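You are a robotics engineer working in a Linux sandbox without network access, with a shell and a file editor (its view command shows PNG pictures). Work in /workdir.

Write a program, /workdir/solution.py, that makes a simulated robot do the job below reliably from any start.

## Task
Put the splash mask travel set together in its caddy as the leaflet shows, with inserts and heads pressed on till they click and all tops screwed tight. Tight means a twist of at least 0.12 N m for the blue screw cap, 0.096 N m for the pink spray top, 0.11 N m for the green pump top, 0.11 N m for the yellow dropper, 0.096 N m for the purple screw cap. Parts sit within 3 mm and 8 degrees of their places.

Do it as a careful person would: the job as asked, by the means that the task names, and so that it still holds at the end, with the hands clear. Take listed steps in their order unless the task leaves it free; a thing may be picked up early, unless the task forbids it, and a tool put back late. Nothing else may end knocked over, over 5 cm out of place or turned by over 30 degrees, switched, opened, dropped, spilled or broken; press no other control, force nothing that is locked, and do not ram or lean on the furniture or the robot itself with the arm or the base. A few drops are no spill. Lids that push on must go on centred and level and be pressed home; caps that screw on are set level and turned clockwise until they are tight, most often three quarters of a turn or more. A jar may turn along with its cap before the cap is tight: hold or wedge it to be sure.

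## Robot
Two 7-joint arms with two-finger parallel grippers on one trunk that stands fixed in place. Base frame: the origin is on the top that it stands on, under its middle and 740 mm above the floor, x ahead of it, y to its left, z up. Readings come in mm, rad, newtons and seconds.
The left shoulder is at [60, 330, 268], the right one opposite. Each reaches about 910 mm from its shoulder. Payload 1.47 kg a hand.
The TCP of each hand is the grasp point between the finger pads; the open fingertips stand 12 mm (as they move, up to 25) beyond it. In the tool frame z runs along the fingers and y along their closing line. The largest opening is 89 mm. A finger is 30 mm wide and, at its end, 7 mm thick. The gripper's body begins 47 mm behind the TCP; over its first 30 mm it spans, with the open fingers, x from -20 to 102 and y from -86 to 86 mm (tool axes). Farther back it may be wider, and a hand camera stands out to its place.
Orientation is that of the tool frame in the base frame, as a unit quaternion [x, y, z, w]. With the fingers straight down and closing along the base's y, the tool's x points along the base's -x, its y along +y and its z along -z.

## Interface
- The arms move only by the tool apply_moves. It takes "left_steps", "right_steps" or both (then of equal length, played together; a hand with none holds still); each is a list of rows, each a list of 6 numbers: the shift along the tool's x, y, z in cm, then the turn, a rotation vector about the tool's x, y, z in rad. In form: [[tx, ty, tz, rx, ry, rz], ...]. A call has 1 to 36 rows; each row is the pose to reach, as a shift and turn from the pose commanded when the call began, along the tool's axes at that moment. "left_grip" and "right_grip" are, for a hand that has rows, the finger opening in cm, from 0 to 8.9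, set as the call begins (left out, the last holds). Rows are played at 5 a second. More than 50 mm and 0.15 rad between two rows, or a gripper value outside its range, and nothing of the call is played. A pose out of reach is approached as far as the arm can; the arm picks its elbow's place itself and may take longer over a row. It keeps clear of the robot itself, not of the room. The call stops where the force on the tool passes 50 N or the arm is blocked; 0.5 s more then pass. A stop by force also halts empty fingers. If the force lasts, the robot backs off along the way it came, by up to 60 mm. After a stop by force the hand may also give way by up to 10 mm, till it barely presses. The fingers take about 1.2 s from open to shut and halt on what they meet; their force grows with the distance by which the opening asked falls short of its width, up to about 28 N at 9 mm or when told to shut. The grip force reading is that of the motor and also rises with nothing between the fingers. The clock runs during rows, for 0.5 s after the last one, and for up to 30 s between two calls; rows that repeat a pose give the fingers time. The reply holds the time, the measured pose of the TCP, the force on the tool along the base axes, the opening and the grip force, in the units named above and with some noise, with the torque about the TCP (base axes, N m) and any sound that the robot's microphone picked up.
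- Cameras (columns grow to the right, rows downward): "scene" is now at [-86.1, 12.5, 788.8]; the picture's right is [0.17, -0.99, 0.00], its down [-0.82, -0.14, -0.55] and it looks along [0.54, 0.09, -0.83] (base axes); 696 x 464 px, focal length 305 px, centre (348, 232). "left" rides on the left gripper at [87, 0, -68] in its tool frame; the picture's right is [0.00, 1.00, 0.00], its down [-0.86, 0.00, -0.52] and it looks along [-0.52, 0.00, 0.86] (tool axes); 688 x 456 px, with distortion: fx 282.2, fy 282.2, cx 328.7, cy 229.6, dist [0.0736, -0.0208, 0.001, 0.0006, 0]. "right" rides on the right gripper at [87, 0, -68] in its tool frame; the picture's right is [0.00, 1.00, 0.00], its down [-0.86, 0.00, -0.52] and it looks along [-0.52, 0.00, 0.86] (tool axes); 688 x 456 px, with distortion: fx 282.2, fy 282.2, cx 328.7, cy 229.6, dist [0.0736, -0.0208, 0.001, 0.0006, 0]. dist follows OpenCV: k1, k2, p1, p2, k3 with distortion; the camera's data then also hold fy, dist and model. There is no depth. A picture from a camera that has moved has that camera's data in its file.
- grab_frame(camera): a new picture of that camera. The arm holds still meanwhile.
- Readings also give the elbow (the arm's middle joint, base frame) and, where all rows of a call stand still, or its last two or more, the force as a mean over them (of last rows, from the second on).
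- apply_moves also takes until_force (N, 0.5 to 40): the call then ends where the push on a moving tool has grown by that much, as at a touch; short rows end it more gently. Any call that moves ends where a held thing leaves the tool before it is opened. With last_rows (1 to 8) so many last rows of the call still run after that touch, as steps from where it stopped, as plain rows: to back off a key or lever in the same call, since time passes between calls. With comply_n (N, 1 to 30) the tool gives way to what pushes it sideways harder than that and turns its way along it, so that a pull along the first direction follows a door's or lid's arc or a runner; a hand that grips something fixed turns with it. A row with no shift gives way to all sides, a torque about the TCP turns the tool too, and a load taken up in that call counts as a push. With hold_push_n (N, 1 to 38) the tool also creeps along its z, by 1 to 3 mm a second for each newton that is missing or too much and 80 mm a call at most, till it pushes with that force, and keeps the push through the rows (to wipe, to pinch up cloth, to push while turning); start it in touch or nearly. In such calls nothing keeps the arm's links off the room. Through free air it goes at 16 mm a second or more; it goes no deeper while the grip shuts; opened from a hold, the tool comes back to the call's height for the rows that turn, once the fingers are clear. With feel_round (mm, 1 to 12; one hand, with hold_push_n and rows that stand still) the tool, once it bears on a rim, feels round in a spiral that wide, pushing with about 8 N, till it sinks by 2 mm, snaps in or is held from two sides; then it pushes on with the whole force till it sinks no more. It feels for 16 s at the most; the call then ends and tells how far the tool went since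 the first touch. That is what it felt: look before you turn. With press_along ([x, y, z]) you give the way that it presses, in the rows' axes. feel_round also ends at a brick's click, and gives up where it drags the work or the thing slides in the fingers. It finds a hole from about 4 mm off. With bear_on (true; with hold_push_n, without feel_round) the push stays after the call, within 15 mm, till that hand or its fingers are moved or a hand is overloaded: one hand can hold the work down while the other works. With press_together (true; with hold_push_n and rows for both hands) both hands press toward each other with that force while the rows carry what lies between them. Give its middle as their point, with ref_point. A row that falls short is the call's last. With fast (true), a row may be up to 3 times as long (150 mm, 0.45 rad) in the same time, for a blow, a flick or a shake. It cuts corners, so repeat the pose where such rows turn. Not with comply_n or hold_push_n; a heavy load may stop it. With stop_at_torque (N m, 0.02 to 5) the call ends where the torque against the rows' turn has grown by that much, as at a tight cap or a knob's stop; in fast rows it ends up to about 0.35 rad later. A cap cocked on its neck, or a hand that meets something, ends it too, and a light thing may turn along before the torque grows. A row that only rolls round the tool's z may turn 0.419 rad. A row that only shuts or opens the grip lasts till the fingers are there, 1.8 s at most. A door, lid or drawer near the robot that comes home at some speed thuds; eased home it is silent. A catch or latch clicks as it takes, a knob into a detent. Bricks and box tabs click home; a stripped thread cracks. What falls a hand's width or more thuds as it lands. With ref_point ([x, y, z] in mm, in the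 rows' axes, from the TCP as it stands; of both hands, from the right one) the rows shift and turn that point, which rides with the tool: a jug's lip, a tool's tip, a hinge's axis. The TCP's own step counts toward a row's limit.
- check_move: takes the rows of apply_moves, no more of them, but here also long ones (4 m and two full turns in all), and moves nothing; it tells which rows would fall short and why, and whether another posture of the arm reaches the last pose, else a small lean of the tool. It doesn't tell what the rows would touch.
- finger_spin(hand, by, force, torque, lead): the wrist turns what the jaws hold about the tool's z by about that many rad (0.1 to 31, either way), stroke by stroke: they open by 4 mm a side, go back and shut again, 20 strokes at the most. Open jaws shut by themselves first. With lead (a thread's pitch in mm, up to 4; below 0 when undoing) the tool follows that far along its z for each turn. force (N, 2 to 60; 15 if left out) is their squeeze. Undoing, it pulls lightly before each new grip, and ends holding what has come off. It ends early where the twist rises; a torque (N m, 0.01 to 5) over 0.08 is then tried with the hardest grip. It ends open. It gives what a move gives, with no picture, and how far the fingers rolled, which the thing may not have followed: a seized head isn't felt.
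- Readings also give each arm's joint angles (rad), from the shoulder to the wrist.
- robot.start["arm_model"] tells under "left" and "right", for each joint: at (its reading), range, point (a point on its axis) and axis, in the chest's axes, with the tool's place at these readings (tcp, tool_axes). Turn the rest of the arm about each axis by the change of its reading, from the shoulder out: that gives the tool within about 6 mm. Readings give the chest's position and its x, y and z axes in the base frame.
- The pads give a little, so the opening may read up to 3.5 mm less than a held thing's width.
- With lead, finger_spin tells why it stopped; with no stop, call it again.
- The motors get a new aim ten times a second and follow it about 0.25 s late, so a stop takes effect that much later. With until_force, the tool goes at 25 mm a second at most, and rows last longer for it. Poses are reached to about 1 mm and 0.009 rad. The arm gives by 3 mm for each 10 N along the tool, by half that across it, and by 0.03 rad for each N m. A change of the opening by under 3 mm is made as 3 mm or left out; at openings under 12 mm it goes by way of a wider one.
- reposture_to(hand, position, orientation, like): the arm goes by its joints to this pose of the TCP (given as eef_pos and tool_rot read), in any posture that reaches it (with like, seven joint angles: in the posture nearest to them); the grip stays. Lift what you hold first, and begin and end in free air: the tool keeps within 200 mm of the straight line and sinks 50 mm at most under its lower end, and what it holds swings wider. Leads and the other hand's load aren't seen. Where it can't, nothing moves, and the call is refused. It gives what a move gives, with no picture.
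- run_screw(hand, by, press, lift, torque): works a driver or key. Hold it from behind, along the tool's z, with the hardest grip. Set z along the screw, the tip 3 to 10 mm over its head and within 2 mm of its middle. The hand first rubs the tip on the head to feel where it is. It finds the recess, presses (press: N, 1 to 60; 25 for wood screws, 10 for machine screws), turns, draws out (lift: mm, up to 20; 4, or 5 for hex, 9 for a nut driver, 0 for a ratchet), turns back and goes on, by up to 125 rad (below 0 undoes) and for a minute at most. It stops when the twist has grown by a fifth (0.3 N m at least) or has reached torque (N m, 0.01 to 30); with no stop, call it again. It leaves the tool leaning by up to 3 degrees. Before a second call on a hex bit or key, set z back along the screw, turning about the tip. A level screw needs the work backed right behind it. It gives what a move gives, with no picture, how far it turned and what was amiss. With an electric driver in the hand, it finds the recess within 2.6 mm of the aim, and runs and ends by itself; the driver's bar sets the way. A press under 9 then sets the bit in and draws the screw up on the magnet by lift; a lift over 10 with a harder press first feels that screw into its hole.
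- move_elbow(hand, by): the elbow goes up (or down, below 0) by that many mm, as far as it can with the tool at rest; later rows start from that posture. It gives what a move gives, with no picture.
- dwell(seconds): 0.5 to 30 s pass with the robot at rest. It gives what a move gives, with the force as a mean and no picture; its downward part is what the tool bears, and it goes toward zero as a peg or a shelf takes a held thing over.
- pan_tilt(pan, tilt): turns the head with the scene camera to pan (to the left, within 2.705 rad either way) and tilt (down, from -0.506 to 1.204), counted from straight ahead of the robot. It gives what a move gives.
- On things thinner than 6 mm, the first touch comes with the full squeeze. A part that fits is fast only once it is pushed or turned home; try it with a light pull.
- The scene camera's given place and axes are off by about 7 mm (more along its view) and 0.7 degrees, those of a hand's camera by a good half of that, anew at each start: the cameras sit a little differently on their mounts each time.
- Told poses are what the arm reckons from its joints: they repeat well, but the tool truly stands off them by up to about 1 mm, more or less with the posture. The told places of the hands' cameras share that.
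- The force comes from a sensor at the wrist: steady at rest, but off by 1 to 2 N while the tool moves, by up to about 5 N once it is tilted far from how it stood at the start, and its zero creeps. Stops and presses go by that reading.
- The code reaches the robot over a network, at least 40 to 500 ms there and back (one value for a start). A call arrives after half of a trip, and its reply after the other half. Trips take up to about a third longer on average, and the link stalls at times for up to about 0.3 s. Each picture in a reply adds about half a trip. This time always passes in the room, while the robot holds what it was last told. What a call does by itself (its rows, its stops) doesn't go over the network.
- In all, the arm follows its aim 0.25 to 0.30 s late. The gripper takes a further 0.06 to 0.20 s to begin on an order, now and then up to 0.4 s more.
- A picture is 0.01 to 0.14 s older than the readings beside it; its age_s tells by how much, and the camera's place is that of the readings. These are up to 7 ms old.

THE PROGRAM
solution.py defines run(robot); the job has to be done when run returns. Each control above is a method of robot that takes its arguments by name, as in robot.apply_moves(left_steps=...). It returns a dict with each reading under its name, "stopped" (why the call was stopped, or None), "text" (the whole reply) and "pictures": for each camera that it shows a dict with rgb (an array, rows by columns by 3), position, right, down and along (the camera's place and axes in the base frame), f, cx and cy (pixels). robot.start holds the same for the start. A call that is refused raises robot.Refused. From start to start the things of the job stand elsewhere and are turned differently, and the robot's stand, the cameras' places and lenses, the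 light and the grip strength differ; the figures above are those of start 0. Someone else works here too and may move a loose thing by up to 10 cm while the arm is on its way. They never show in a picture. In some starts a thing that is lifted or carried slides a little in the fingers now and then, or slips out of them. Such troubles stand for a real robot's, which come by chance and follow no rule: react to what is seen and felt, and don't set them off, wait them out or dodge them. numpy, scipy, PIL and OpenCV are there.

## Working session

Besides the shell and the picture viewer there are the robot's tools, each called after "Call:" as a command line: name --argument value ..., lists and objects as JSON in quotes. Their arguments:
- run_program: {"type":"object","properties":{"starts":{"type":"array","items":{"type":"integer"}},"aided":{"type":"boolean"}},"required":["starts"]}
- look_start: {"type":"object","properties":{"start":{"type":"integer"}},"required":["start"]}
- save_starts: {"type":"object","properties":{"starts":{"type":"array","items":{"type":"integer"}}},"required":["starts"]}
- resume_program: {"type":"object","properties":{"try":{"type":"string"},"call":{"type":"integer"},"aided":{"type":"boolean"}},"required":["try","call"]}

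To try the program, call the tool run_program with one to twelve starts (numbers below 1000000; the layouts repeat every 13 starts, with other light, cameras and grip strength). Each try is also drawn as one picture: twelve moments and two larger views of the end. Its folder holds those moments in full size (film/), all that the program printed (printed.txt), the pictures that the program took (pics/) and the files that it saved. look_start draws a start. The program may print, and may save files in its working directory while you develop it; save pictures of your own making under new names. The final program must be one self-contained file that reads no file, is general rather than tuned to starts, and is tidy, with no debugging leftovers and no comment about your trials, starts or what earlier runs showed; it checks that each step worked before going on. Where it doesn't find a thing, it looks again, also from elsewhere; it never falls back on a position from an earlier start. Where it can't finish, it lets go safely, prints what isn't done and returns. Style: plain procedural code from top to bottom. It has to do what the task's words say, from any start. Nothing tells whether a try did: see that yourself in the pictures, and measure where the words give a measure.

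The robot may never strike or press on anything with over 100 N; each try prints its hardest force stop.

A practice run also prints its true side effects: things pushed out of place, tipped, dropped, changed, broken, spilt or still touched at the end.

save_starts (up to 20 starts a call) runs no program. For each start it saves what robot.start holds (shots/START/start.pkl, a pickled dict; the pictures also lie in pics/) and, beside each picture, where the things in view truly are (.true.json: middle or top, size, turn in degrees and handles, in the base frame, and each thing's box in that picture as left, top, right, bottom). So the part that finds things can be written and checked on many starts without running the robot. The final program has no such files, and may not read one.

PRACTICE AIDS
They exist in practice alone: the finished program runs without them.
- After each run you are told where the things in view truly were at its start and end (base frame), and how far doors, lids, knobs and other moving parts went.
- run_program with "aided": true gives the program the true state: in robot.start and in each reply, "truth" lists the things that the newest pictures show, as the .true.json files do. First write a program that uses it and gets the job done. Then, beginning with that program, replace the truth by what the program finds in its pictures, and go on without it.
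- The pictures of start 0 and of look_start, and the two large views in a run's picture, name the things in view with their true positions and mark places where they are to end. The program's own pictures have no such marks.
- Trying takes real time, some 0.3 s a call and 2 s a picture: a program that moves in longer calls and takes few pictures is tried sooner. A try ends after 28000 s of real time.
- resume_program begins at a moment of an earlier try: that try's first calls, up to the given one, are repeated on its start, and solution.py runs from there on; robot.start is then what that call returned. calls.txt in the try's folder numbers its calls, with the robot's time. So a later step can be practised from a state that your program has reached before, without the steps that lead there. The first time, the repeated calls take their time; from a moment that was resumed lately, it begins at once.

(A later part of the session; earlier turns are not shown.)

```bash
cd /workdir; cat src/a_head.py src/b_vision.py
```

```text
"""Assemble the splash mask travel set in its caddy, in the order of the leaflet.

Lengths are in mm, angles in degrees, forces in N, unless a name says otherwise.
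"""
from collections import namedtuple

import cv2
import numpy as np
from scipy.optimize import least_squares
from scipy.spatial.transform import Rotation

X, Y, Z = np.eye(3)

# ---------------------------------------------------------------- the product

MAT_TOP, CADDY_TOP, RACK_TOP = 8.0, 40.0, 64.0
CADDY_HALF, CADDY_CORNER, POCKET_HALF = (62.0, 108.0), 11.0, 17.5
# Places in the caddy's own frame, from the leaflet's plan.
POCKETS = {'blue': (-31, -75), 'pink': (-31, -13), 'green': (-31, 49),
           'yellow': (31, -75), 'purple': (31, -13)}
FUNNEL_HOLE, SPATULA_SLOT = (31, 49), (0, 91)
MAT_COLOUR = np.array([0.955, 1.0, 1.055])
# Middle hue, half of the range, width of its soft edge and least saturation, in white light.
COLOURS = {'blue': (205, 25, 15, 0.25), 'purple': (275, 38, 15, 0.15), 'pink': (348, 19, 10, 0.16),
           'yellow': (50, 11.5, 5, 0.26), 'green': (125, 52, 15, 0.15), 'copper': (11, 13, 5, 0.15)}


def rounded_box(half_x, half_y, corner, step=3.0):
    """Points round a rounded rectangle and their outward normals, as complex numbers."""
    points, normals = [], []
    for quarter, (a, b) in enumerate([(half_x, half_y), (half_y, half_x)] * 2):
        side = np.arange(corner - b, b - corner, step)
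        arc = np.exp(1j * np.linspace(0, np.pi / 2, 8, endpoint=False))
        points.append(np.r_[a + 1j * side, a - corner + 1j * (b - corner) + corner * arc] * 1j ** quarter)
        normals.append(np.r_[np.ones(len(side)), arc] * 1j ** quarter)
    return np.concatenate(points), np.concatenate(normals)


def prism(half_x, half_y, corner, bottom, top, fillet=0.0):
    """Surface points of an upright convex piece whose edges are rounded off."""
    rim, normals = rounded_box(half_x, half_y, corner, step=15)
    rings = [(rim - normals * fillet * inset, z) for inset, rise in ((1, 0), (0.3, 0.3), (0, 1))
             for z in (bottom + fillet * rise, top - fillet * rise)]
    return np.vstack([np.c_[ring.real, ring.imag, np.full(len(ring), z)] for ring, z in rings])


def cylinder(diameter, bottom, top, fillet=0.0):
    return prism(diameter / 2, diameter / 2, diameter / 2, bottom, top, fillet)


def bottle(colour, height, neck):
    return dict(colour=colour, width=34, turns=4, rest=MAT_TOP, hang=0, grip=height - 36, hold=height - 40,
                body=[prism(17, 17, 3, 0, height - 14, 3), cylinder(neck, height - 14, height, 0.6)],
                other=[], sunk=[], marks=[], how='stand', spot=POCKETS[colour], mouth=CADDY_TOP, seat=16)


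def insert(colour, width, plug, neck_top, other=()):
    return dict(colour=colour, width=width, turns=0, rest=RACK_TOP, hang=8, grip=1.5, hold=-1.5,
                body=[cylinder(width, 0, 8, 0.8)], other=list(other), sunk=[cylinder(plug, -8, 0, 0.5)],
                marks=list(other), how='press', spot=POCKETS[colour], mouth=neck_top, seat=neck_top)


def tube_top(colour, width, height, grip, tube, hang, other, **goal):
    return dict(colour=colour, width=width, turns=0, rest=RACK_TOP, hang=hang, grip=grip, hold=-3,
                body=[cylinder(width, 0, height, 0.8)], other=other, sunk=[],
                marks=other + [cylinder(tube, -hang, 0)], how='screw', spot=POCKETS[colour], **goal)


def cap(colour, width, height, grip, **goal):
    return dict(colour=colour, width=width, turns=0, rest=MAT_TOP, hang=0, grip=grip, hold=grip - 2.5,
                body=[cylinder(width, 0, height, 0.8)], other=[], sunk=[], marks=[],
                bore=width - 6.6, spot=POCKETS[colour], **goal)


# The pump head is gripped from its back to its nozzle's tip, so that it cannot roll between the fingers.
# Its origin is midway between the two, this far off its axis; the nozzle lies along its y.
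HEAD_AXIS = np.array([0.0, -6.75, 0.0])
NOZZLE = cylinder(6, 7, 22.5)[:, [0, 2, 1]] + [0, 0, 13.5]

# The parts in the leaflet's order. A part's origin is the middle of the face that it rests on.
#   body, other  its pieces that have its colour, and the remaining ones, as they show when it is laid out
#   sunk         pieces of its colour that the rack hides
#   marks, bore  what tells its two ends apart: the edges of these pieces, or a hole this wide in its lower end
#   turns        in how many ways it looks the same about its axis (0: it is round)
#   rest, seat   the origin's height as the part is laid out, and once it is fitted
#   hang, grip   how far it reaches below the origin; how far above it the fingertips take it
#   hold         up to what height a hand may hold it while the other hand takes it over
#   mouth        the height of what it goes into or over;  tight: the twist asked for, in N m
PARTS = {
    'green bottle': bottle('green', 86, 22),
    'pink bottle': bottle('pink', 86, 20),
    'blue bottle': bottle('blue', 92, 24),
    'purple bottle': bottle('purple', 66, 19),
    'yellow bottle': bottle('yellow', 66, 21),
    'purple ball insert': insert('purple', 18, 12.4, 82, [cylinder(11.5, 8, 14, 3)]),
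    'yellow wiper': insert('yellow', 20, 14.4, 82),
    'blue reducer': insert('blue', 23.2, 17.2, 108),
    'green pump top': tube_top('green', 30, 18, 3, 4, 48, [cylinder(15, 18, 25), cylinder(6, 25, 35)],
                               mouth=102, seat=89, tight=0.11),
    'pink spray top': tube_top('pink', 28, 18, 3, 3.2, 48, [cylinder(15, 18, 39)], mouth=102, seat=89, tight=0.096),
    'purple screw cap': cap('purple', 26.7, 33, 14, how='screw', mouth=96, seat=69, tight=0.096),
    'yellow dropper': tube_top('yellow', 28.8, 27, 10, 5.5, 36, [cylinder(14.5, 27, 54, 5)],
                               mouth=90, seat=69, tight=0.11),
    'blue screw cap': cap('blue', 32, 27, 11, how='screw', mouth=116, seat=95, tight=0.12),
    'white pump head': dict(colour='white', width=31.5, turns=1, rest=MAT_TOP, hang=0, grip=8, hold=5.5,
                            body=[cylinder(18, 0, 18, 0.4) + HEAD_AXIS, NOZZLE + HEAD_AXIS], other=[], sunk=[],
                            marks=[], bore=6.5, how='press', heading=-90,
                            spot=(POCKETS['green'][0] - HEAD_AXIS[1], POCKETS['green'][1]), mouth=124, seat=114),
    'pink hood': cap('pink', 22.8, 26, 10, how='press', mouth=128, seat=107),
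    'spatula': dict(colour='copper', width=4, turns=2, rest=44, hang=0, grip=60, hold=50,
                    body=[prism(6, 1.7, 1.2, 55, 80, 1.2)], other=[], sunk=[prism(6, 1.7, 1.2, 0, 55)], marks=[],
                    how='stand', spot=SPATULA_SLOT, mouth=CADDY_TOP, seat=20),
    'funnel': dict(colour='steel', width=38, turns=0, rest=44, hang=0, grip=39, hold=21,
                   body=[cylinder(37, 49.9, 50)], other=[], sunk=[],
                   marks=[np.vstack([cylinder(38, 40, 50), cylinder(8, 24, 25)]), cylinder(8, 0, 24)],
                   how='stand', spot=FUNNEL_HOLE, mouth=CADDY_TOP, seat=20),
}
# The spatula leans, so its slot in the rack tells where to take it.
RACK_SLOT = dict(colour='dark', turns=2, body=[prism(7.75, 3.75, 0.5, 19.9, 20)], other=[])
# ---------------------------------------------------------------- pictures

# Per hand: the camera's shift and turn on its mount, the tool's lean, and the colour of white.
MOUNT = {'left': np.zeros(8), 'right': np.zeros(8)}
WHITE = {'left': np.ones(3), 'right': np.ones(3)}
CASTS = np.array([[0.93, 1, 1.08], [1, 1, 1], [1.06, 1, 0.94]])  # how white may differ between shade and sunlight


def turn(vector):
    return Rotation.from_rotvec(vector, degrees=True)


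def fingertip(opening):
    """How far the fingertips stand beyond the TCP."""
    return np.sqrt(55.0 ** 2 - (opening / 2 - 9) ** 2) - 29.9


def make_view(picture, hand, tcp, tool, opening):
    return dict(hand=hand, rgb=picture['rgb'].astype(np.float32), tcp=tcp, tool=tool, opening=opening,
                eye=np.array(picture['position'], float), maps={}, known=[],
                axes=np.array([picture['right'], picture['down'], picture['along']], float),
                focal=np.array([picture['f'], picture['fy']]), dist=picture['dist'],
                centre=np.array([picture['cx'], picture['cy']]))


def project(view, points):
    """Pixel places of points given in the base frame."""
    mount = MOUNT[view['hand']]
    points = view['tcp'] + (points - view['tcp']) @ turn([mount[6], mount[7], 0]).as_matrix()
    seen = ((points - view['eye']) @ view['axes'].T - mount[:3]) @ turn(mount[3:6]).as_matrix()
    depth = np.maximum(seen[..., 2], 1.0)
    x, y = seen[..., 0] / depth, seen[..., 1] / depth
    k1, k2, p1, p2, k3 = view['dist']
    r2 = np.minimum(x * x + y * y, 3.0)
    gain = 1 + r2 * (k1 + r2 * (k2 + r2 * k3))
    bent = np.stack([x * gain + 2 * p1 * x * y + p2 * (r2 + 2 * x * x),
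                     y * gain + 2 * p2 * x * y + p1 * (r2 + 2 * y * y)], -1)
    return bent * view['focal'] + view['centre']


def sample(image, pixels):
    """Values of an image at a 2-D array of pixel places; NaN outside it."""
    pixels = np.clip(pixels, -9, 9999).astype(np.float32)
    return cv2.remap(image, pixels[..., 0], pixels[..., 1], cv2.INTER_LINEAR,
                     borderMode=cv2.BORDER_CONSTANT, borderValue=(np.nan,) * 3)


def masked(view):
    """The pixels that show the gripper's own fingers, or things known not to be the one sought."""
    mask = np.zeros(view['rgb'].shape[:2], np.uint8)
    for piece in view['known']:
        cv2.fillConvexPoly(mask, cv2.convexHull(project(view, piece).astype(np.int32)), 1)
    mask = cv2.dilate(mask, np.ones((5, 5)))
    gap, tip = view['opening'] / 2, fingertip(view['opening'])
    for side in (-1, 1):
        pad = [(gap - 0.5, tip + 1), (gap + 11, tip + 1), (gap - 0.5, tip - 70), (gap + 24, tip - 45)]
        linkage = [(gap + 8, tip - 42), (gap + 26, tip - 42), (gap, -50), (80, -50)]
        for piece in (pad, linkage):
            corners = [(x, side * y, z) for x in (-16, 16) for y, z in piece]
            pixels = project(view, view['tcp'] + view['tool'].apply(corners))
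            cv2.fillConvexPoly(mask, cv2.convexHull(pixels.astype(np.int32)), 1)
    return mask > 0


def colour_map(rgb, colour):
    """Per pixel, from 0 to 1, how much it looks like that colour; for steel, its brightness."""
    hue, saturation, value = cv2.split(cv2.cvtColor(rgb.astype(np.float32), cv2.COLOR_RGB2HSV))
    if colour in COLOURS:
        middle, half, soft, least = COLOURS[colour]
        hue += 25 * (saturation - 0.42)  # widens the gap between yellow and the rack's wood
        saturation *= 1 + np.clip((value - 225) / 50, 0, 0.5)  # glare washes a colour out
        return (np.clip(0.5 + (half - np.abs((hue - middle + 180) % 360 - 180)) / soft, 0, 1)
                * np.clip(0.5 + (saturation - least) / 0.12, 0, 1) * np.clip(value / 15 - 1, 0, 1))
    if colour == 'dark':
        return np.clip(3 * (1 - value / (cv2.blur(value, (61, 61)) + 1)), 0, 1)
    if colour == 'white':
        return np.clip(3.5 * (value / (cv2.blur(value, (101, 101)) + 1) - 1), 0, 1) * np.clip(3 - 10 * saturation, 0, 1)
    return value / np.percentile(value, 98)


def likeness(view, colour):
    """The view's map of a colour, with one channel for each cast of the light; NaN where it is masked."""
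    if colour not in view['maps']:
        rgb = cv2.GaussianBlur(view['rgb'], (0, 0), 0.6) / WHITE[view['hand']]
        view['maps'][colour] = np.dstack([colour_map(rgb / cast, colour) for cast in CASTS]).astype(np.float32)
        view['maps'][colour][masked(view)] = np.nan
    return view['maps'][colour]


def colour_at(view, colour, points):
    """How much the view shows that colour at a 2-D array of base-frame points."""
    return sample(likeness(view, colour), project(view, points)).mean(-1)


def find_edges(view, pixels, normals, reach, colour):
    """Along each normal, how far off the colour changes most from the inner to the outer one, and how much."""
    steps = np.arange(-reach - 1.5, reach + 1.6, 0.5)
    along = pixels[:, None] + normals[:, None] * steps[:, None]
    across = normals[:, None, ::-1] * [1, -1]
    profile = sum(sample(view['rgb'], along + across * side) for side in (-1, 0, 1)) / 3
    change = np.nan_to_num(profile[:, :-2] - profile[:, 2:])
    overall = np.ones((1, 1, 3)) if colour == 'white' else change.sum(1, keepdims=True)
    overall /= np.linalg.norm(overall, axis=2, keepdims=True) + 1e-9
    fall = np.linalg.norm(change, axis=2) if colour == 'steel' else (change * overall).sum(2)
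    near = fall[:, 2:-2].argmax(1)[:, None] + np.arange(5)
    weights = np.maximum(np.take_along_axis(fall, near, 1), 0) ** 2 + 1e-9
    clear = np.isfinite(sample(likeness(view, 'steel'), along)).all((1, 2))
    return (weights * steps[1:-1][near]).sum(1) / weights.sum(1), np.where(clear, fall.max(1), np.nan)


def steep(view, points):
    """Whether the camera looks down on those points steeply enough to tell much about them."""
    ray = view['eye'] - points
    return np.hypot(ray[..., 0], ray[..., 1]) < 1.3 * ray[..., 2]


def floor_grid(xs, ys, z):
    return np.stack([*np.meshgrid(xs, ys, indexing='ij'), np.full((len(xs), len(ys)), z)], -1)


# ---------------------------------------------------------------- finding the caddy

TABLE_X, TABLE_Y = (200.0, 720.0), (-560.0, 560.0)
LEAFLET_FOOT = 270.0  # the leaflet leans back from this x toward the robot


def on_caddy(caddy, places, z):
    """Base-frame points of places (complex numbers) on a caddy at (x, y, yaw)."""
    flat = caddy[0] + 1j * caddy[1] + np.asarray(places) * np.exp(1j * np.radians(caddy[2]))
    return np.stack([flat.real, flat.imag, np.full(flat.shape, z)], -1)


def find_caddy(views):
    """Match the caddy's top, with its pockets, to the views laid flat. Gives (x, y, yaw) and a score."""
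    xs, ys = np.arange(*TABLE_X, 3.0), np.arange(*TABLE_Y, 3.0)
    layers = np.array([colour_at(view, 'steel', floor_grid(xs, ys, CADDY_TOP)) for view in views])
    flat = (np.nansum(layers, 0) + 0.05) / (np.isfinite(layers).sum(0) + 0.1)
    span = np.arange(-45, 46) * 3.0
    best = (None, -1.0)
    for yaw in range(0, 360, 3):
        place = (span[:, None] + 1j * span) * np.exp(-1j * np.radians(yaw))
        beyond = np.maximum(np.abs(place.real) - CADDY_HALF[0], np.abs(place.imag) - CADDY_HALF[1])
        top = beyond < 0
        for x, y in POCKETS.values():
            top &= np.maximum(np.abs(place.real - x), np.abs(place.imag - y)) > POCKET_HALF + 1
        scores = cv2.matchTemplate(flat.astype(np.float32), top.astype(np.float32), cv2.TM_CCOEFF_NORMED,
                                   mask=(beyond < 12).astype(np.float32))
        scores = np.nan_to_num(scores, nan=0, posinf=0, neginf=0)
        i, j = np.unravel_index(scores.argmax(), scores.shape)
        if scores[i, j] > best[1]:
            best = (np.array([xs[i + 45], ys[j + 45], yaw]), scores[i, j])
    return best


def fit_caddy(views, caddy):
    """Fit the caddy's outline, and with it the camera's mount, to one hand's views.

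    Gives the caddy's (x, y, yaw) and the share of the edge points in view that fit.
    """
    rim, outward = rounded_box(*CADDY_HALF, CADDY_CORNER)
    # The state: the caddy's x, y and yaw, the growth of its outline, and the mount.
    first, spread = np.r_[caddy, np.zeros(9)], np.array([50, 50, 2, 0.3, 10, 10, 10, 2, 2, 2, 1, 1])

    def outline(state, grow=0.0):
        MOUNT[views[0]['hand']] = state[4:]
        return on_caddy(state, rim + outward * (state[3] + grow), CADDY_TOP)

    def misfit(state):
        points = outline(state)
        return np.concatenate([((project(view, points[use]) - found) * normals).sum(1)
                               for view, use, found, normals in edges] + [(state - first) / spread])

    state = first
    for reach in (18, 10, 5, 3, 2):
        points, edges, in_view = outline(state), [], 0
        for view in views:
            pixels = project(view, points)
            normals = (np.roll(pixels, -1, 0) - np.roll(pixels, 1, 0))[:, ::-1] * [1, -1]
            normals *= np.sign(((project(view, outline(state, 1.0)) - pixels) * normals).sum(1))[:, None]
            normals /= np.linalg.norm(normals, axis=1)[:, None] + 1e-9
            offsets, fall = find_edges(view, pixels, normals, reach, 'white')
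            wall_hidden = ((view['eye'] - points) * (outline(state, 1.0) - points)).sum(1) < 0
            use = wall_hidden & (fall > 10)
            in_view += (wall_hidden & np.isfinite(fall)).sum()
            edges.append((view, use, (pixels + normals * offsets[:, None])[use], normals[use]))
        state = least_squares(misfit, state, loss='cauchy', f_scale=reach / 8).x
    return state[:3], (np.abs(misfit(state)[:-len(state)]) < 0.6).sum() / max(in_view, 60)


def measure_white(views, caddy):
    """Take the camera's colour cast from the grey mat round the caddy, which no light burns out."""
    rim, outward = rounded_box(*CADDY_HALF, CADDY_CORNER)
    places = on_caddy(caddy, rim + outward * np.array([[25], [35], [45]]), MAT_TOP)
    white = np.nanmedian(np.concatenate([sample(view['rgb'], project(view, places)) for view in views]), (0, 1))
    white /= MAT_COLOUR
    WHITE[views[0]['hand']] = white / white.mean()


# ---------------------------------------------------------------- finding the parts

def silhouette(view, part, place, attitude):
    """Points on the visible outline of a part's coloured pieces, and their outward pixel normals."""
    hulls = []
    for piece in part['body'] + part['other']:
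        corners = place + attitude.apply(piece)
        pixels = project(view, corners)
        order = cv2.convexHull(pixels.astype(np.float32), returnPoints=False)[:, 0]
        order = np.r_[order, order[0]]
        sides = np.diff(pixels[order], axis=0)
        lengths = np.linalg.norm(sides, axis=1) + 1e-9
        hulls.append((corners[order], pixels[order[:-1]], sides[:, ::-1] * [1, -1] / lengths[:, None], lengths))
    points, normals = [], []
    for index, (corners, _, outward, lengths) in enumerate(hulls[:len(part['body'])]):
        ends = np.r_[0, np.cumsum(lengths)]
        marks = np.linspace(0, ends[-1], int(np.clip(ends[-1] / 2.5, 24, 90)), endpoint=False)
        spots = np.stack([np.interp(marks, ends, column) for column in corners.T], -1)
        pixels, free = project(view, spots), np.ones(len(marks), bool)
        for other, (_, starts, other_outward, _) in enumerate(hulls):
            if other != index:
                free &= ((pixels[:, None] - starts) * other_outward).sum(2).max(1) > 1.5
        points.append(spots[free])
        normals.append(outward[np.searchsorted(ends, marks, 'right') - 1][free])
    return np.concatenate(points), np.concatenate(normals)


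def match(views, part, place, attitude, shifts=np.zeros((1, 3)), leeway=1.5, in_all=False):
    """How well the part's outline suits the views at each shift from that place: from 0 to 1.

    With in_all, every view is expected to show the part, so that a hidden outline counts against the pose.
    """
    total, count = np.zeros(len(shifts)), np.zeros(len(shifts))
    for view in views:
        points, normals = silhouette(view, part, place, attitude)
        if len(points) and (steep(view, place) or len(views) == 1):
            image, pixels = likeness(view, part['colour']), project(view, points + shifts[:, None])
            if part['colour'] == 'steel':
                across, along = (np.abs(sample(image, pixels - way) - sample(image, pixels + way))
                                 for way in (normals, normals[:, ::-1] * [1, -1]))
                contrast = (across - along) / (across + along + 0.03)
            else:
                contrast = sample(image, pixels - leeway * normals) - sample(image, pixels + leeway * normals)
            total += np.nansum(contrast, 1).max(-1) / len(points)
            count += np.isfinite(contrast).mean((1, 2))
    return total / np.maximum(count, 0.75 * len(views) if in_all else 0.6 * min(len(views), 2))


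def best_match(views, part, place, attitudes, span):
    """The best score, place and attitude within span of a place."""
    steps = np.arange(-span, span + 0.1, 1.5)
    shifts = floor_grid(steps, steps, 0.0).reshape(-1, 3)
    scores = np.array([match(views, part, place, attitude, shifts) for attitude in attitudes])
    which, where = np.unravel_index(scores.argmax(), scores.shape)
    return scores[which, where], place + shifts[where], attitudes[which]


def refine(views, part, place, attitude, spread, axes=Rotation.identity()):
    """Fit the part's outline to the edges in the views.

    spread tells how far it may be expected to shift along and turn about the given axes.
    """
    def posed(state):
        return place + axes.apply(state[:3]), turn(axes.apply(state[3:6])) * attitude

    def misfit(free):
        at, turned = posed(free * spread)
        return np.concatenate([((project(view, at + turned.apply(spots)) - found) * normals).sum(1) + free[6]
                               for view, spots, found, normals in edges] + [free])

    spread, free = np.r_[spread, 1.0], np.zeros(7)
    for reach in (4, 2, 1.5):
        (at, turned), edges = posed(free * spread), []
        for view in views:
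            points, normals = silhouette(view, part, at, turned)
            if len(points):
                pixels, steel = project(view, points), part['colour'] == 'steel'
                offsets, fall = find_edges(view, pixels, normals, reach, part['colour'])
                found = pixels + normals * offsets[:, None]
                inner, outer = sample(likeness(view, part['colour']), found + np.multiply.outer([-2, 2], normals))
                use = (fall > 4) & (steel | ((inner - outer).max(-1) > 0.25))
                edges.append((view, turned.inv().apply(points - at)[use], found[use], normals[use]))
        free = least_squares(misfit, free, loss='cauchy', f_scale=reach / 4).x
    return posed(free * spread)


def upright_attitudes(part):
    return [turn(Z * yaw) for yaw in (range(0, 360 // part['turns'], 15) if part['turns'] else [0])]


def ring_evidence(flat, radius):
    """Per cell of a flat picture, how well its edges follow a circle round that cell."""
    slope_x, slope_y = np.gradient(cv2.GaussianBlur(flat, (0, 0), 0.7))
    slope = np.nan_to_num(slope_x + 1j * slope_y)
    heading = slope ** 2 / (np.abs(slope) ** 2 + 0.02 ** 2)
    span = np.arange(-int(radius) - 3, int(radius) + 4)
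    offset = span[:, None] + 1j * span
    ring = np.exp(-(np.abs(offset) - radius) ** 2) * np.exp(2j * np.angle(offset))
    evidence = cv2.filter2D(heading.real, -1, ring.real) + cv2.filter2D(heading.imag, -1, ring.imag)
    return np.where(np.isfinite(flat), evidence / np.abs(ring).sum(), np.nan)


def candidates(views, part, heights):
    """Places over the table where the views agree on the part's colour (or, for steel, its rim), the best first."""
    step, grids, maps = 1.5, [], []
    for z in heights:
        grid = floor_grid(np.arange(LEAFLET_FOOT, TABLE_X[1], step), np.arange(*TABLE_Y, step), z)
        layers = [np.where(steep(view, grid), colour_at(view, part['colour'], grid), np.nan) for view in views]
        if part['colour'] == 'steel':
            layers = [ring_evidence(layer, part['width'] / 2 / step) for layer in layers]
        agreed = np.nansum(layers, 0) / np.maximum(np.isfinite(layers).sum(0), min(len(views), 2))
        if part['colour'] != 'steel':
            size = (np.ptp(part['body'][0][:, 1]) / 4 + 1) / step
            agreed = cv2.GaussianBlur(agreed, (0, 0), size) - cv2.GaussianBlur(agreed, (0, 0), 2.5 * size)
        grids.append(grid)
        maps.append(agreed)
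    maps = np.array(maps)
    peaks = (maps == cv2.dilate(maps.max(0), np.ones((11, 11)))) & (maps > 0.03)
    return np.array(grids)[peaks][np.argsort(-maps[peaks])]


def search(views, part, caddy):
    """The best score, place and attitude of a part that stands as laid out, anywhere outside the caddy."""
    top = part['rest'] + part['body'][0][:, 2].max() - (0 if part['colour'] == 'steel' else 3)
    spots = [spot for spot in candidates(views, part, [top])
             if spot[0] > LEAFLET_FOOT + top / 3 and not over_caddy(caddy, spot)]
    found = [best_match(views, part, np.r_[spot[:2], part['rest']], upright_attitudes(part), 15) for spot in spots[:8]]
    return max(found, key=lambda result: result[0], default=(0.0, None, None))


def over_caddy(caddy, point):
    inside = turn(-Z * caddy[2]).apply([point[0] - caddy[0], point[1] - caddy[1], 0])
    return abs(inside[0]) < CADDY_HALF[0] and abs(inside[1]) < CADDY_HALF[1]


# ---------------------------------------------------------------- finding a part that has fallen

def cube(half, step):
    steps = np.arange(-half, half + 0.1, step)
    return np.stack(np.meshgrid(steps, steps, steps), -1).reshape(-1, 3)


def whole(part):
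    """The part as it shows when nothing hides it."""
    return dict(part, body=part['body'] + part['sunk'])


def patch_middle(views, part, spot):
    """The middle of the space round a spot where the views agree on the part's colour."""
    reach = np.linalg.norm(np.ptp(np.vstack(part['body']), axis=0)) / 2 + 6
    offsets = cube(reach, reach / 12)
    offsets = offsets[np.linalg.norm(offsets, axis=1) < reach]
    for _ in range(0 if part['colour'] == 'steel' else 4):
        seen = np.array([colour_at(view, part['colour'], (spot + offsets)[None])[0] for view in views])
        weights = (np.nansum(seen, 0) / np.maximum(np.isfinite(seen).sum(0), len(views) - 1)) ** 6 + 1e-9
        spot = spot + np.average(offsets, 0, weights)
    return spot


def right_way_round(views, part, place, attitude):
    """Evidence that the part's ends are as this pose has them, and not swapped."""
    if part['marks']:
        return 0.5 * match(views, dict(colour='steel', body=part['marks'], other=[]), place, attitude)[0]
    low, high = part['body'][0].min(0), part['body'][0].max(0)
    circle, votes = np.exp(2j * np.pi * np.arange(16) / 16), [0.0]
    for z, outward in ((low[2], -1), (high[2], 1)) if 'bore' in part else ():
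        rings = complex(*(low + high)[:2] / 2) + np.outer([part['bore'], part['bore'] + high[0] - low[0]], circle) / 4
        points = place + attitude.apply(np.c_[rings.real.ravel(), rings.imag.ravel(), np.full(32, z)])
        for view in views:
            ray = view['eye'] - points[0]
            if outward * attitude.apply(Z) @ ray > 0.3 * np.linalg.norm(ray):
                hole, rim = np.median(sample(view['rgb'], project(view, points.reshape(2, 16, 3))).max(2), 1)
                votes.append(-outward * np.clip(0.8 - hole / (rim + 1), -0.2, 0.2))
    return np.nanmean(votes)


def fit_any_way(views, part, spot):
    """The best score, place and attitude of a part near a spot, whichever way it lies."""
    shape, shifts, found = whole(part), cube(9, 3), []
    points = np.vstack(shape['body'])
    middle, spot = (points.min(0) + points.max(0)) / 2, patch_middle(views, shape, spot)
    along = np.outer([0, 15, 30] if part['turns'] == 4 else [0], Z)  # a bottle's label hides its upper half
    rolls = {1: range(0, 360, 45), 2: (0, 90)}.get(part['turns'], [0])
    for tilt in np.linspace(0, 180, 9):
        tries = [(spot + attitude.apply(offset - middle), attitude) for offset in along for roll in rolls
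                 for attitude in [Rotation.from_euler('ZYZ', [heading, tilt, roll], degrees=True)
                                  for heading in range(0, 360, 15)]]
        scores = np.array([match(views, shape, place, attitude, shifts, 3.0, True) for place, attitude in tries])
        for which in np.argsort(-scores.max(1))[[0, 2]]:
            place, guess = tries[which]
            centre = place + guess.apply(middle) + shifts[scores[which].argmax()]
            for attitude in (guess, guess * turn(Y * 180)):
                place = centre - attitude.apply(middle)
                for _ in range(3):
                    place, attitude = refine(views, shape, place, attitude, [5, 5, 5, 10, 10, 10])
                score = match(views, shape, place, attitude, in_all=True)[0]
                hint = right_way_round(views, part, place, attitude)
                found.append((score + hint + 0.02 * attitude.apply(Z)[2], score, place, attitude))
    return max(found, key=lambda result: result[0])[1:]
```

```bash
cd /workdir; cat src/c_motion.py
```

```text
# ---------------------------------------------------------------- moving the arms

SIDE, OTHER = {'left': 1, 'right': -1}, {'left': 'right', 'right': 'left'}
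SHOULDER_X, SHOULDER_Y, CAMERA_AHEAD = 60.0, 330.0, 87.0
# The upper arm keeps off the leaflet and the wall behind the robot with these angles of the first two joints (rad).
SHOULDER_TURN, LEAST_TURN, MOST_SWING = 0.8, 0.55, 0.7
GIVE, BOW = 0.55, 0.18  # mm for each N of a downward push: how far the arm yields upward, and away from its shoulder
STILL = [0.0] * 6
LINK = {}  # the robot, its latest readings and what it has heard
AIM = {}   # per hand: the pose last commanded, from which the rows of a move count


def call(control, **arguments):
    reply = getattr(LINK['robot'], control)(**arguments)
    if 'left_eef_pos' in reply:
        LINK['readings'] = reply
        LINK['clicked'] |= 'snap' in reply['text']
    return reply


def read(hand, what):
    return np.array(LINK['readings'][f'{hand}_{what}'], float)


def pose(hand):
    return read(hand, 'eef_pos'), Rotation.from_quat(read(hand, 'tool_rot'))


def push_of(hand):
    return -read(hand, 'force') @ pose(hand)[1].apply(Z)


def look(hand):
    picture = call('grab_frame', camera=hand)['pictures'][hand]
    return make_view(picture, hand, *pose(hand), float(read(hand, 'opening')))


def down(yaw):
    """Fingers straight down; at yaw 0 the camera is on the robot's side, at 180 on the far side."""
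    return turn(Z * yaw) * turn(Y * 180)


def yaw_of(attitude):
    x, y, _ = attitude.apply(X)
    return np.degrees(np.arctan2(y, x))


def wrap(angle, period=360):
    return (angle + period / 2) % period - period / 2


def bearing(hand, position):
    """The inward turn of the arm about its shoulder, in rad."""
    return np.arctan2(SHOULDER_Y - SIDE[hand] * position[1], position[0] - SHOULDER_X)


def wrist_angle(hand, position, tool):
    return wrap(bearing(hand, position) + SIDE[hand] * np.radians(yaw_of(tool)), 2 * np.pi)


def pose_at(hand, angles):
    """The TCP's pose at these joint angles."""
    model = LINK['robot'].start['arm_model'][hand]
    tcp, tool = np.array(model['tcp']), Rotation.from_matrix(np.transpose(model['tool_axes']))
    for angle, at, point, axis in list(zip(angles, model['at'], model['point'], model['axis']))[::-1]:
        joint = Rotation.from_rotvec(np.multiply(axis, angle - at))
        tcp, tool = point + joint.apply(tcp - point), joint * tool
    return tcp + LINK['readings']['chest position'], tool


def posture(hand, position, tool):
    """Joint angles that reach a pose with the upper arm clear; None if there are none."""
    def misfit(angles):
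        tcp, attitude = pose_at(hand, angles)
        return np.r_[tcp - position, 200 * (attitude * tool.inv()).as_rotvec(), 10 * (angles[0] - shoulder), angles[1]]

    shoulder = max(SHOULDER_TURN, bearing(hand, position) + 0.4)
    low, high = np.transpose(LINK['robot'].start['arm_model'][hand]['range']) + [[0.1], [-0.1]]
    low[0], high[0], high[1], low[5] = LEAST_TURN, np.pi / 2, MOST_SWING, 0.0
    for roll in (wrist_angle(hand, position, tool), 0.0, -2.2, 2.2):
        guess = np.clip([shoulder, -0.3, bearing(hand, position) - shoulder, 2.2, 0, 1.2, roll], low + 0.1, high - 0.1)
        fit = least_squares(misfit, guess, bounds=(low, high), max_nfev=30)
        if np.linalg.norm(fit.fun[:6]) < 2:
            return fit.x
    return None


def play(hand, rows, opening=None, **options):
    """Play rows on one hand and keep track of its commanded pose."""
    if opening is not None:
        options[f'{hand}_grip'] = min(opening, 89.0) / 10
    rows = np.array(rows, float)
    reply = call('apply_moves', **{f'{hand}_steps': rows.tolist()}, **options)
    position, tool = AIM[hand]
    position, tool = position + tool.apply(10 * rows[-1, :3]), tool * Rotation.from_rotvec(rows[-1, 3:])
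    if reply['stopped'] or 'hold_push_n' in options:
        give = 0.0 if reply['stopped'] else GIVE * push_of(hand)
        position += tool.apply(Z) * ((pose(hand)[0] - position) @ tool.apply(Z) + give)
    AIM[hand] = pose(hand) if 'measured one' in (reply['stopped'] or '') else (position, tool)
    return reply


def set_opening(hand, opening):
    play(hand, [STILL], opening)


def move(hand, position, tool=None, step=40.0, **options):
    """Go to a pose on a straight line."""
    here, now = AIM[hand]
    shift = now.inv().apply(np.asarray(position, float) - here)
    twist = np.zeros(3) if tool is None else (now.inv() * tool).as_rotvec()
    count = int(np.clip(np.ceil(max(np.linalg.norm(shift) / step, np.linalg.norm(twist) / 0.13)), 1, 36))
    return play(hand, np.outer(np.arange(1, count + 1) / count, np.r_[shift / 10, twist]), **options)


def advance(hand, position):
    """Go along the fingers to a position, or until something is touched twice over. Gives the way that is left."""
    for _ in range(2):
        if not move(hand, position, step=5, until_force=8)['stopped']:
            break
    return (position - pose(hand)[0]) @ AIM[hand][1].apply(Z)


def back_off(hand, distance):
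    position, tool = AIM[hand]
    move(hand, position - tool.apply(Z) * distance)


def above(position, tool, height):
    """The point at that height from which the fingers point at a position."""
    return position + tool.apply(Z) * (height - position[2]) / tool.apply(Z)[2]


def rise(hand, height):
    here, _ = AIM[hand]
    if here[2] < height - 1:
        move(hand, [here[0], here[1], height])


def swing(hand, position, tool, angles, splits=2):
    """Go to a pose by the joints; in two halves, if the robot finds no way. Tells whether the hand got there."""
    try:
        stopped = call('reposture_to', hand=hand, position=position.tolist(), orientation=tool.as_quat().tolist(),
                       like=angles.tolist())['stopped']
    except LINK['robot'].Refused:
        halfway = (read(hand, 'joint angles') + angles) / 2
        middle, turned = pose_at(hand, halfway)
        return (splits > 0 and swing(hand, np.r_[middle[:2], max(middle[2], 280)], turned, halfway, splits - 1)
                and swing(hand, position, tool, angles, splits - 1))
    AIM[hand] = pose(hand) if stopped else (position, tool)
    return not stopped


def travel(hand, position, tool):
    """Go to a pose through free air. Tells whether the hand got there."""
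    angles = posture(hand, position, tool)
    rise(hand, min(position[2], 240.0))
    return angles is not None and swing(hand, np.array(position, float), tool, angles)


def carry(hand, position, tool):
    """Take a held part across on a straight line, and only then turn the hand. Tells whether it got there."""
    rise(hand, position[2])
    if move(hand, position)['stopped']:
        return False
    if (tool * AIM[hand][1].inv()).magnitude() < 0.3:
        return not move(hand, position, tool)['stopped']
    return travel(hand, position, tool)


def park(hand):
    spot = np.array([400.0, SIDE[hand] * 400.0, 280.0])
    if np.linalg.norm(AIM[hand][0] - spot) > 10:
        travel(hand, spot, down(180))


def unload(hand):
    """Take back the give of the arm, so that it does not spring forward once the fingers open."""
    if push_of(hand) > 3:
        back_off(hand, 0.9 * GIVE * push_of(hand))


def press(hand, push):
    """Push straight down with that force, then ease off."""
    position, tool = AIM[hand]
    inward = [SHOULDER_X, SIDE[hand] * SHOULDER_Y, position[2]] - position
    shift = tool.inv().apply(inward) * BOW * push / np.linalg.norm(inward)
    play(hand, np.outer([0.4, 0.8, 1, 1, 1, 1], np.r_[shift / 10, 0, 0, 0]), hold_push_n=push)
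    move(hand, np.r_[position[:2], pose(hand)[0][2]], step=4)
```

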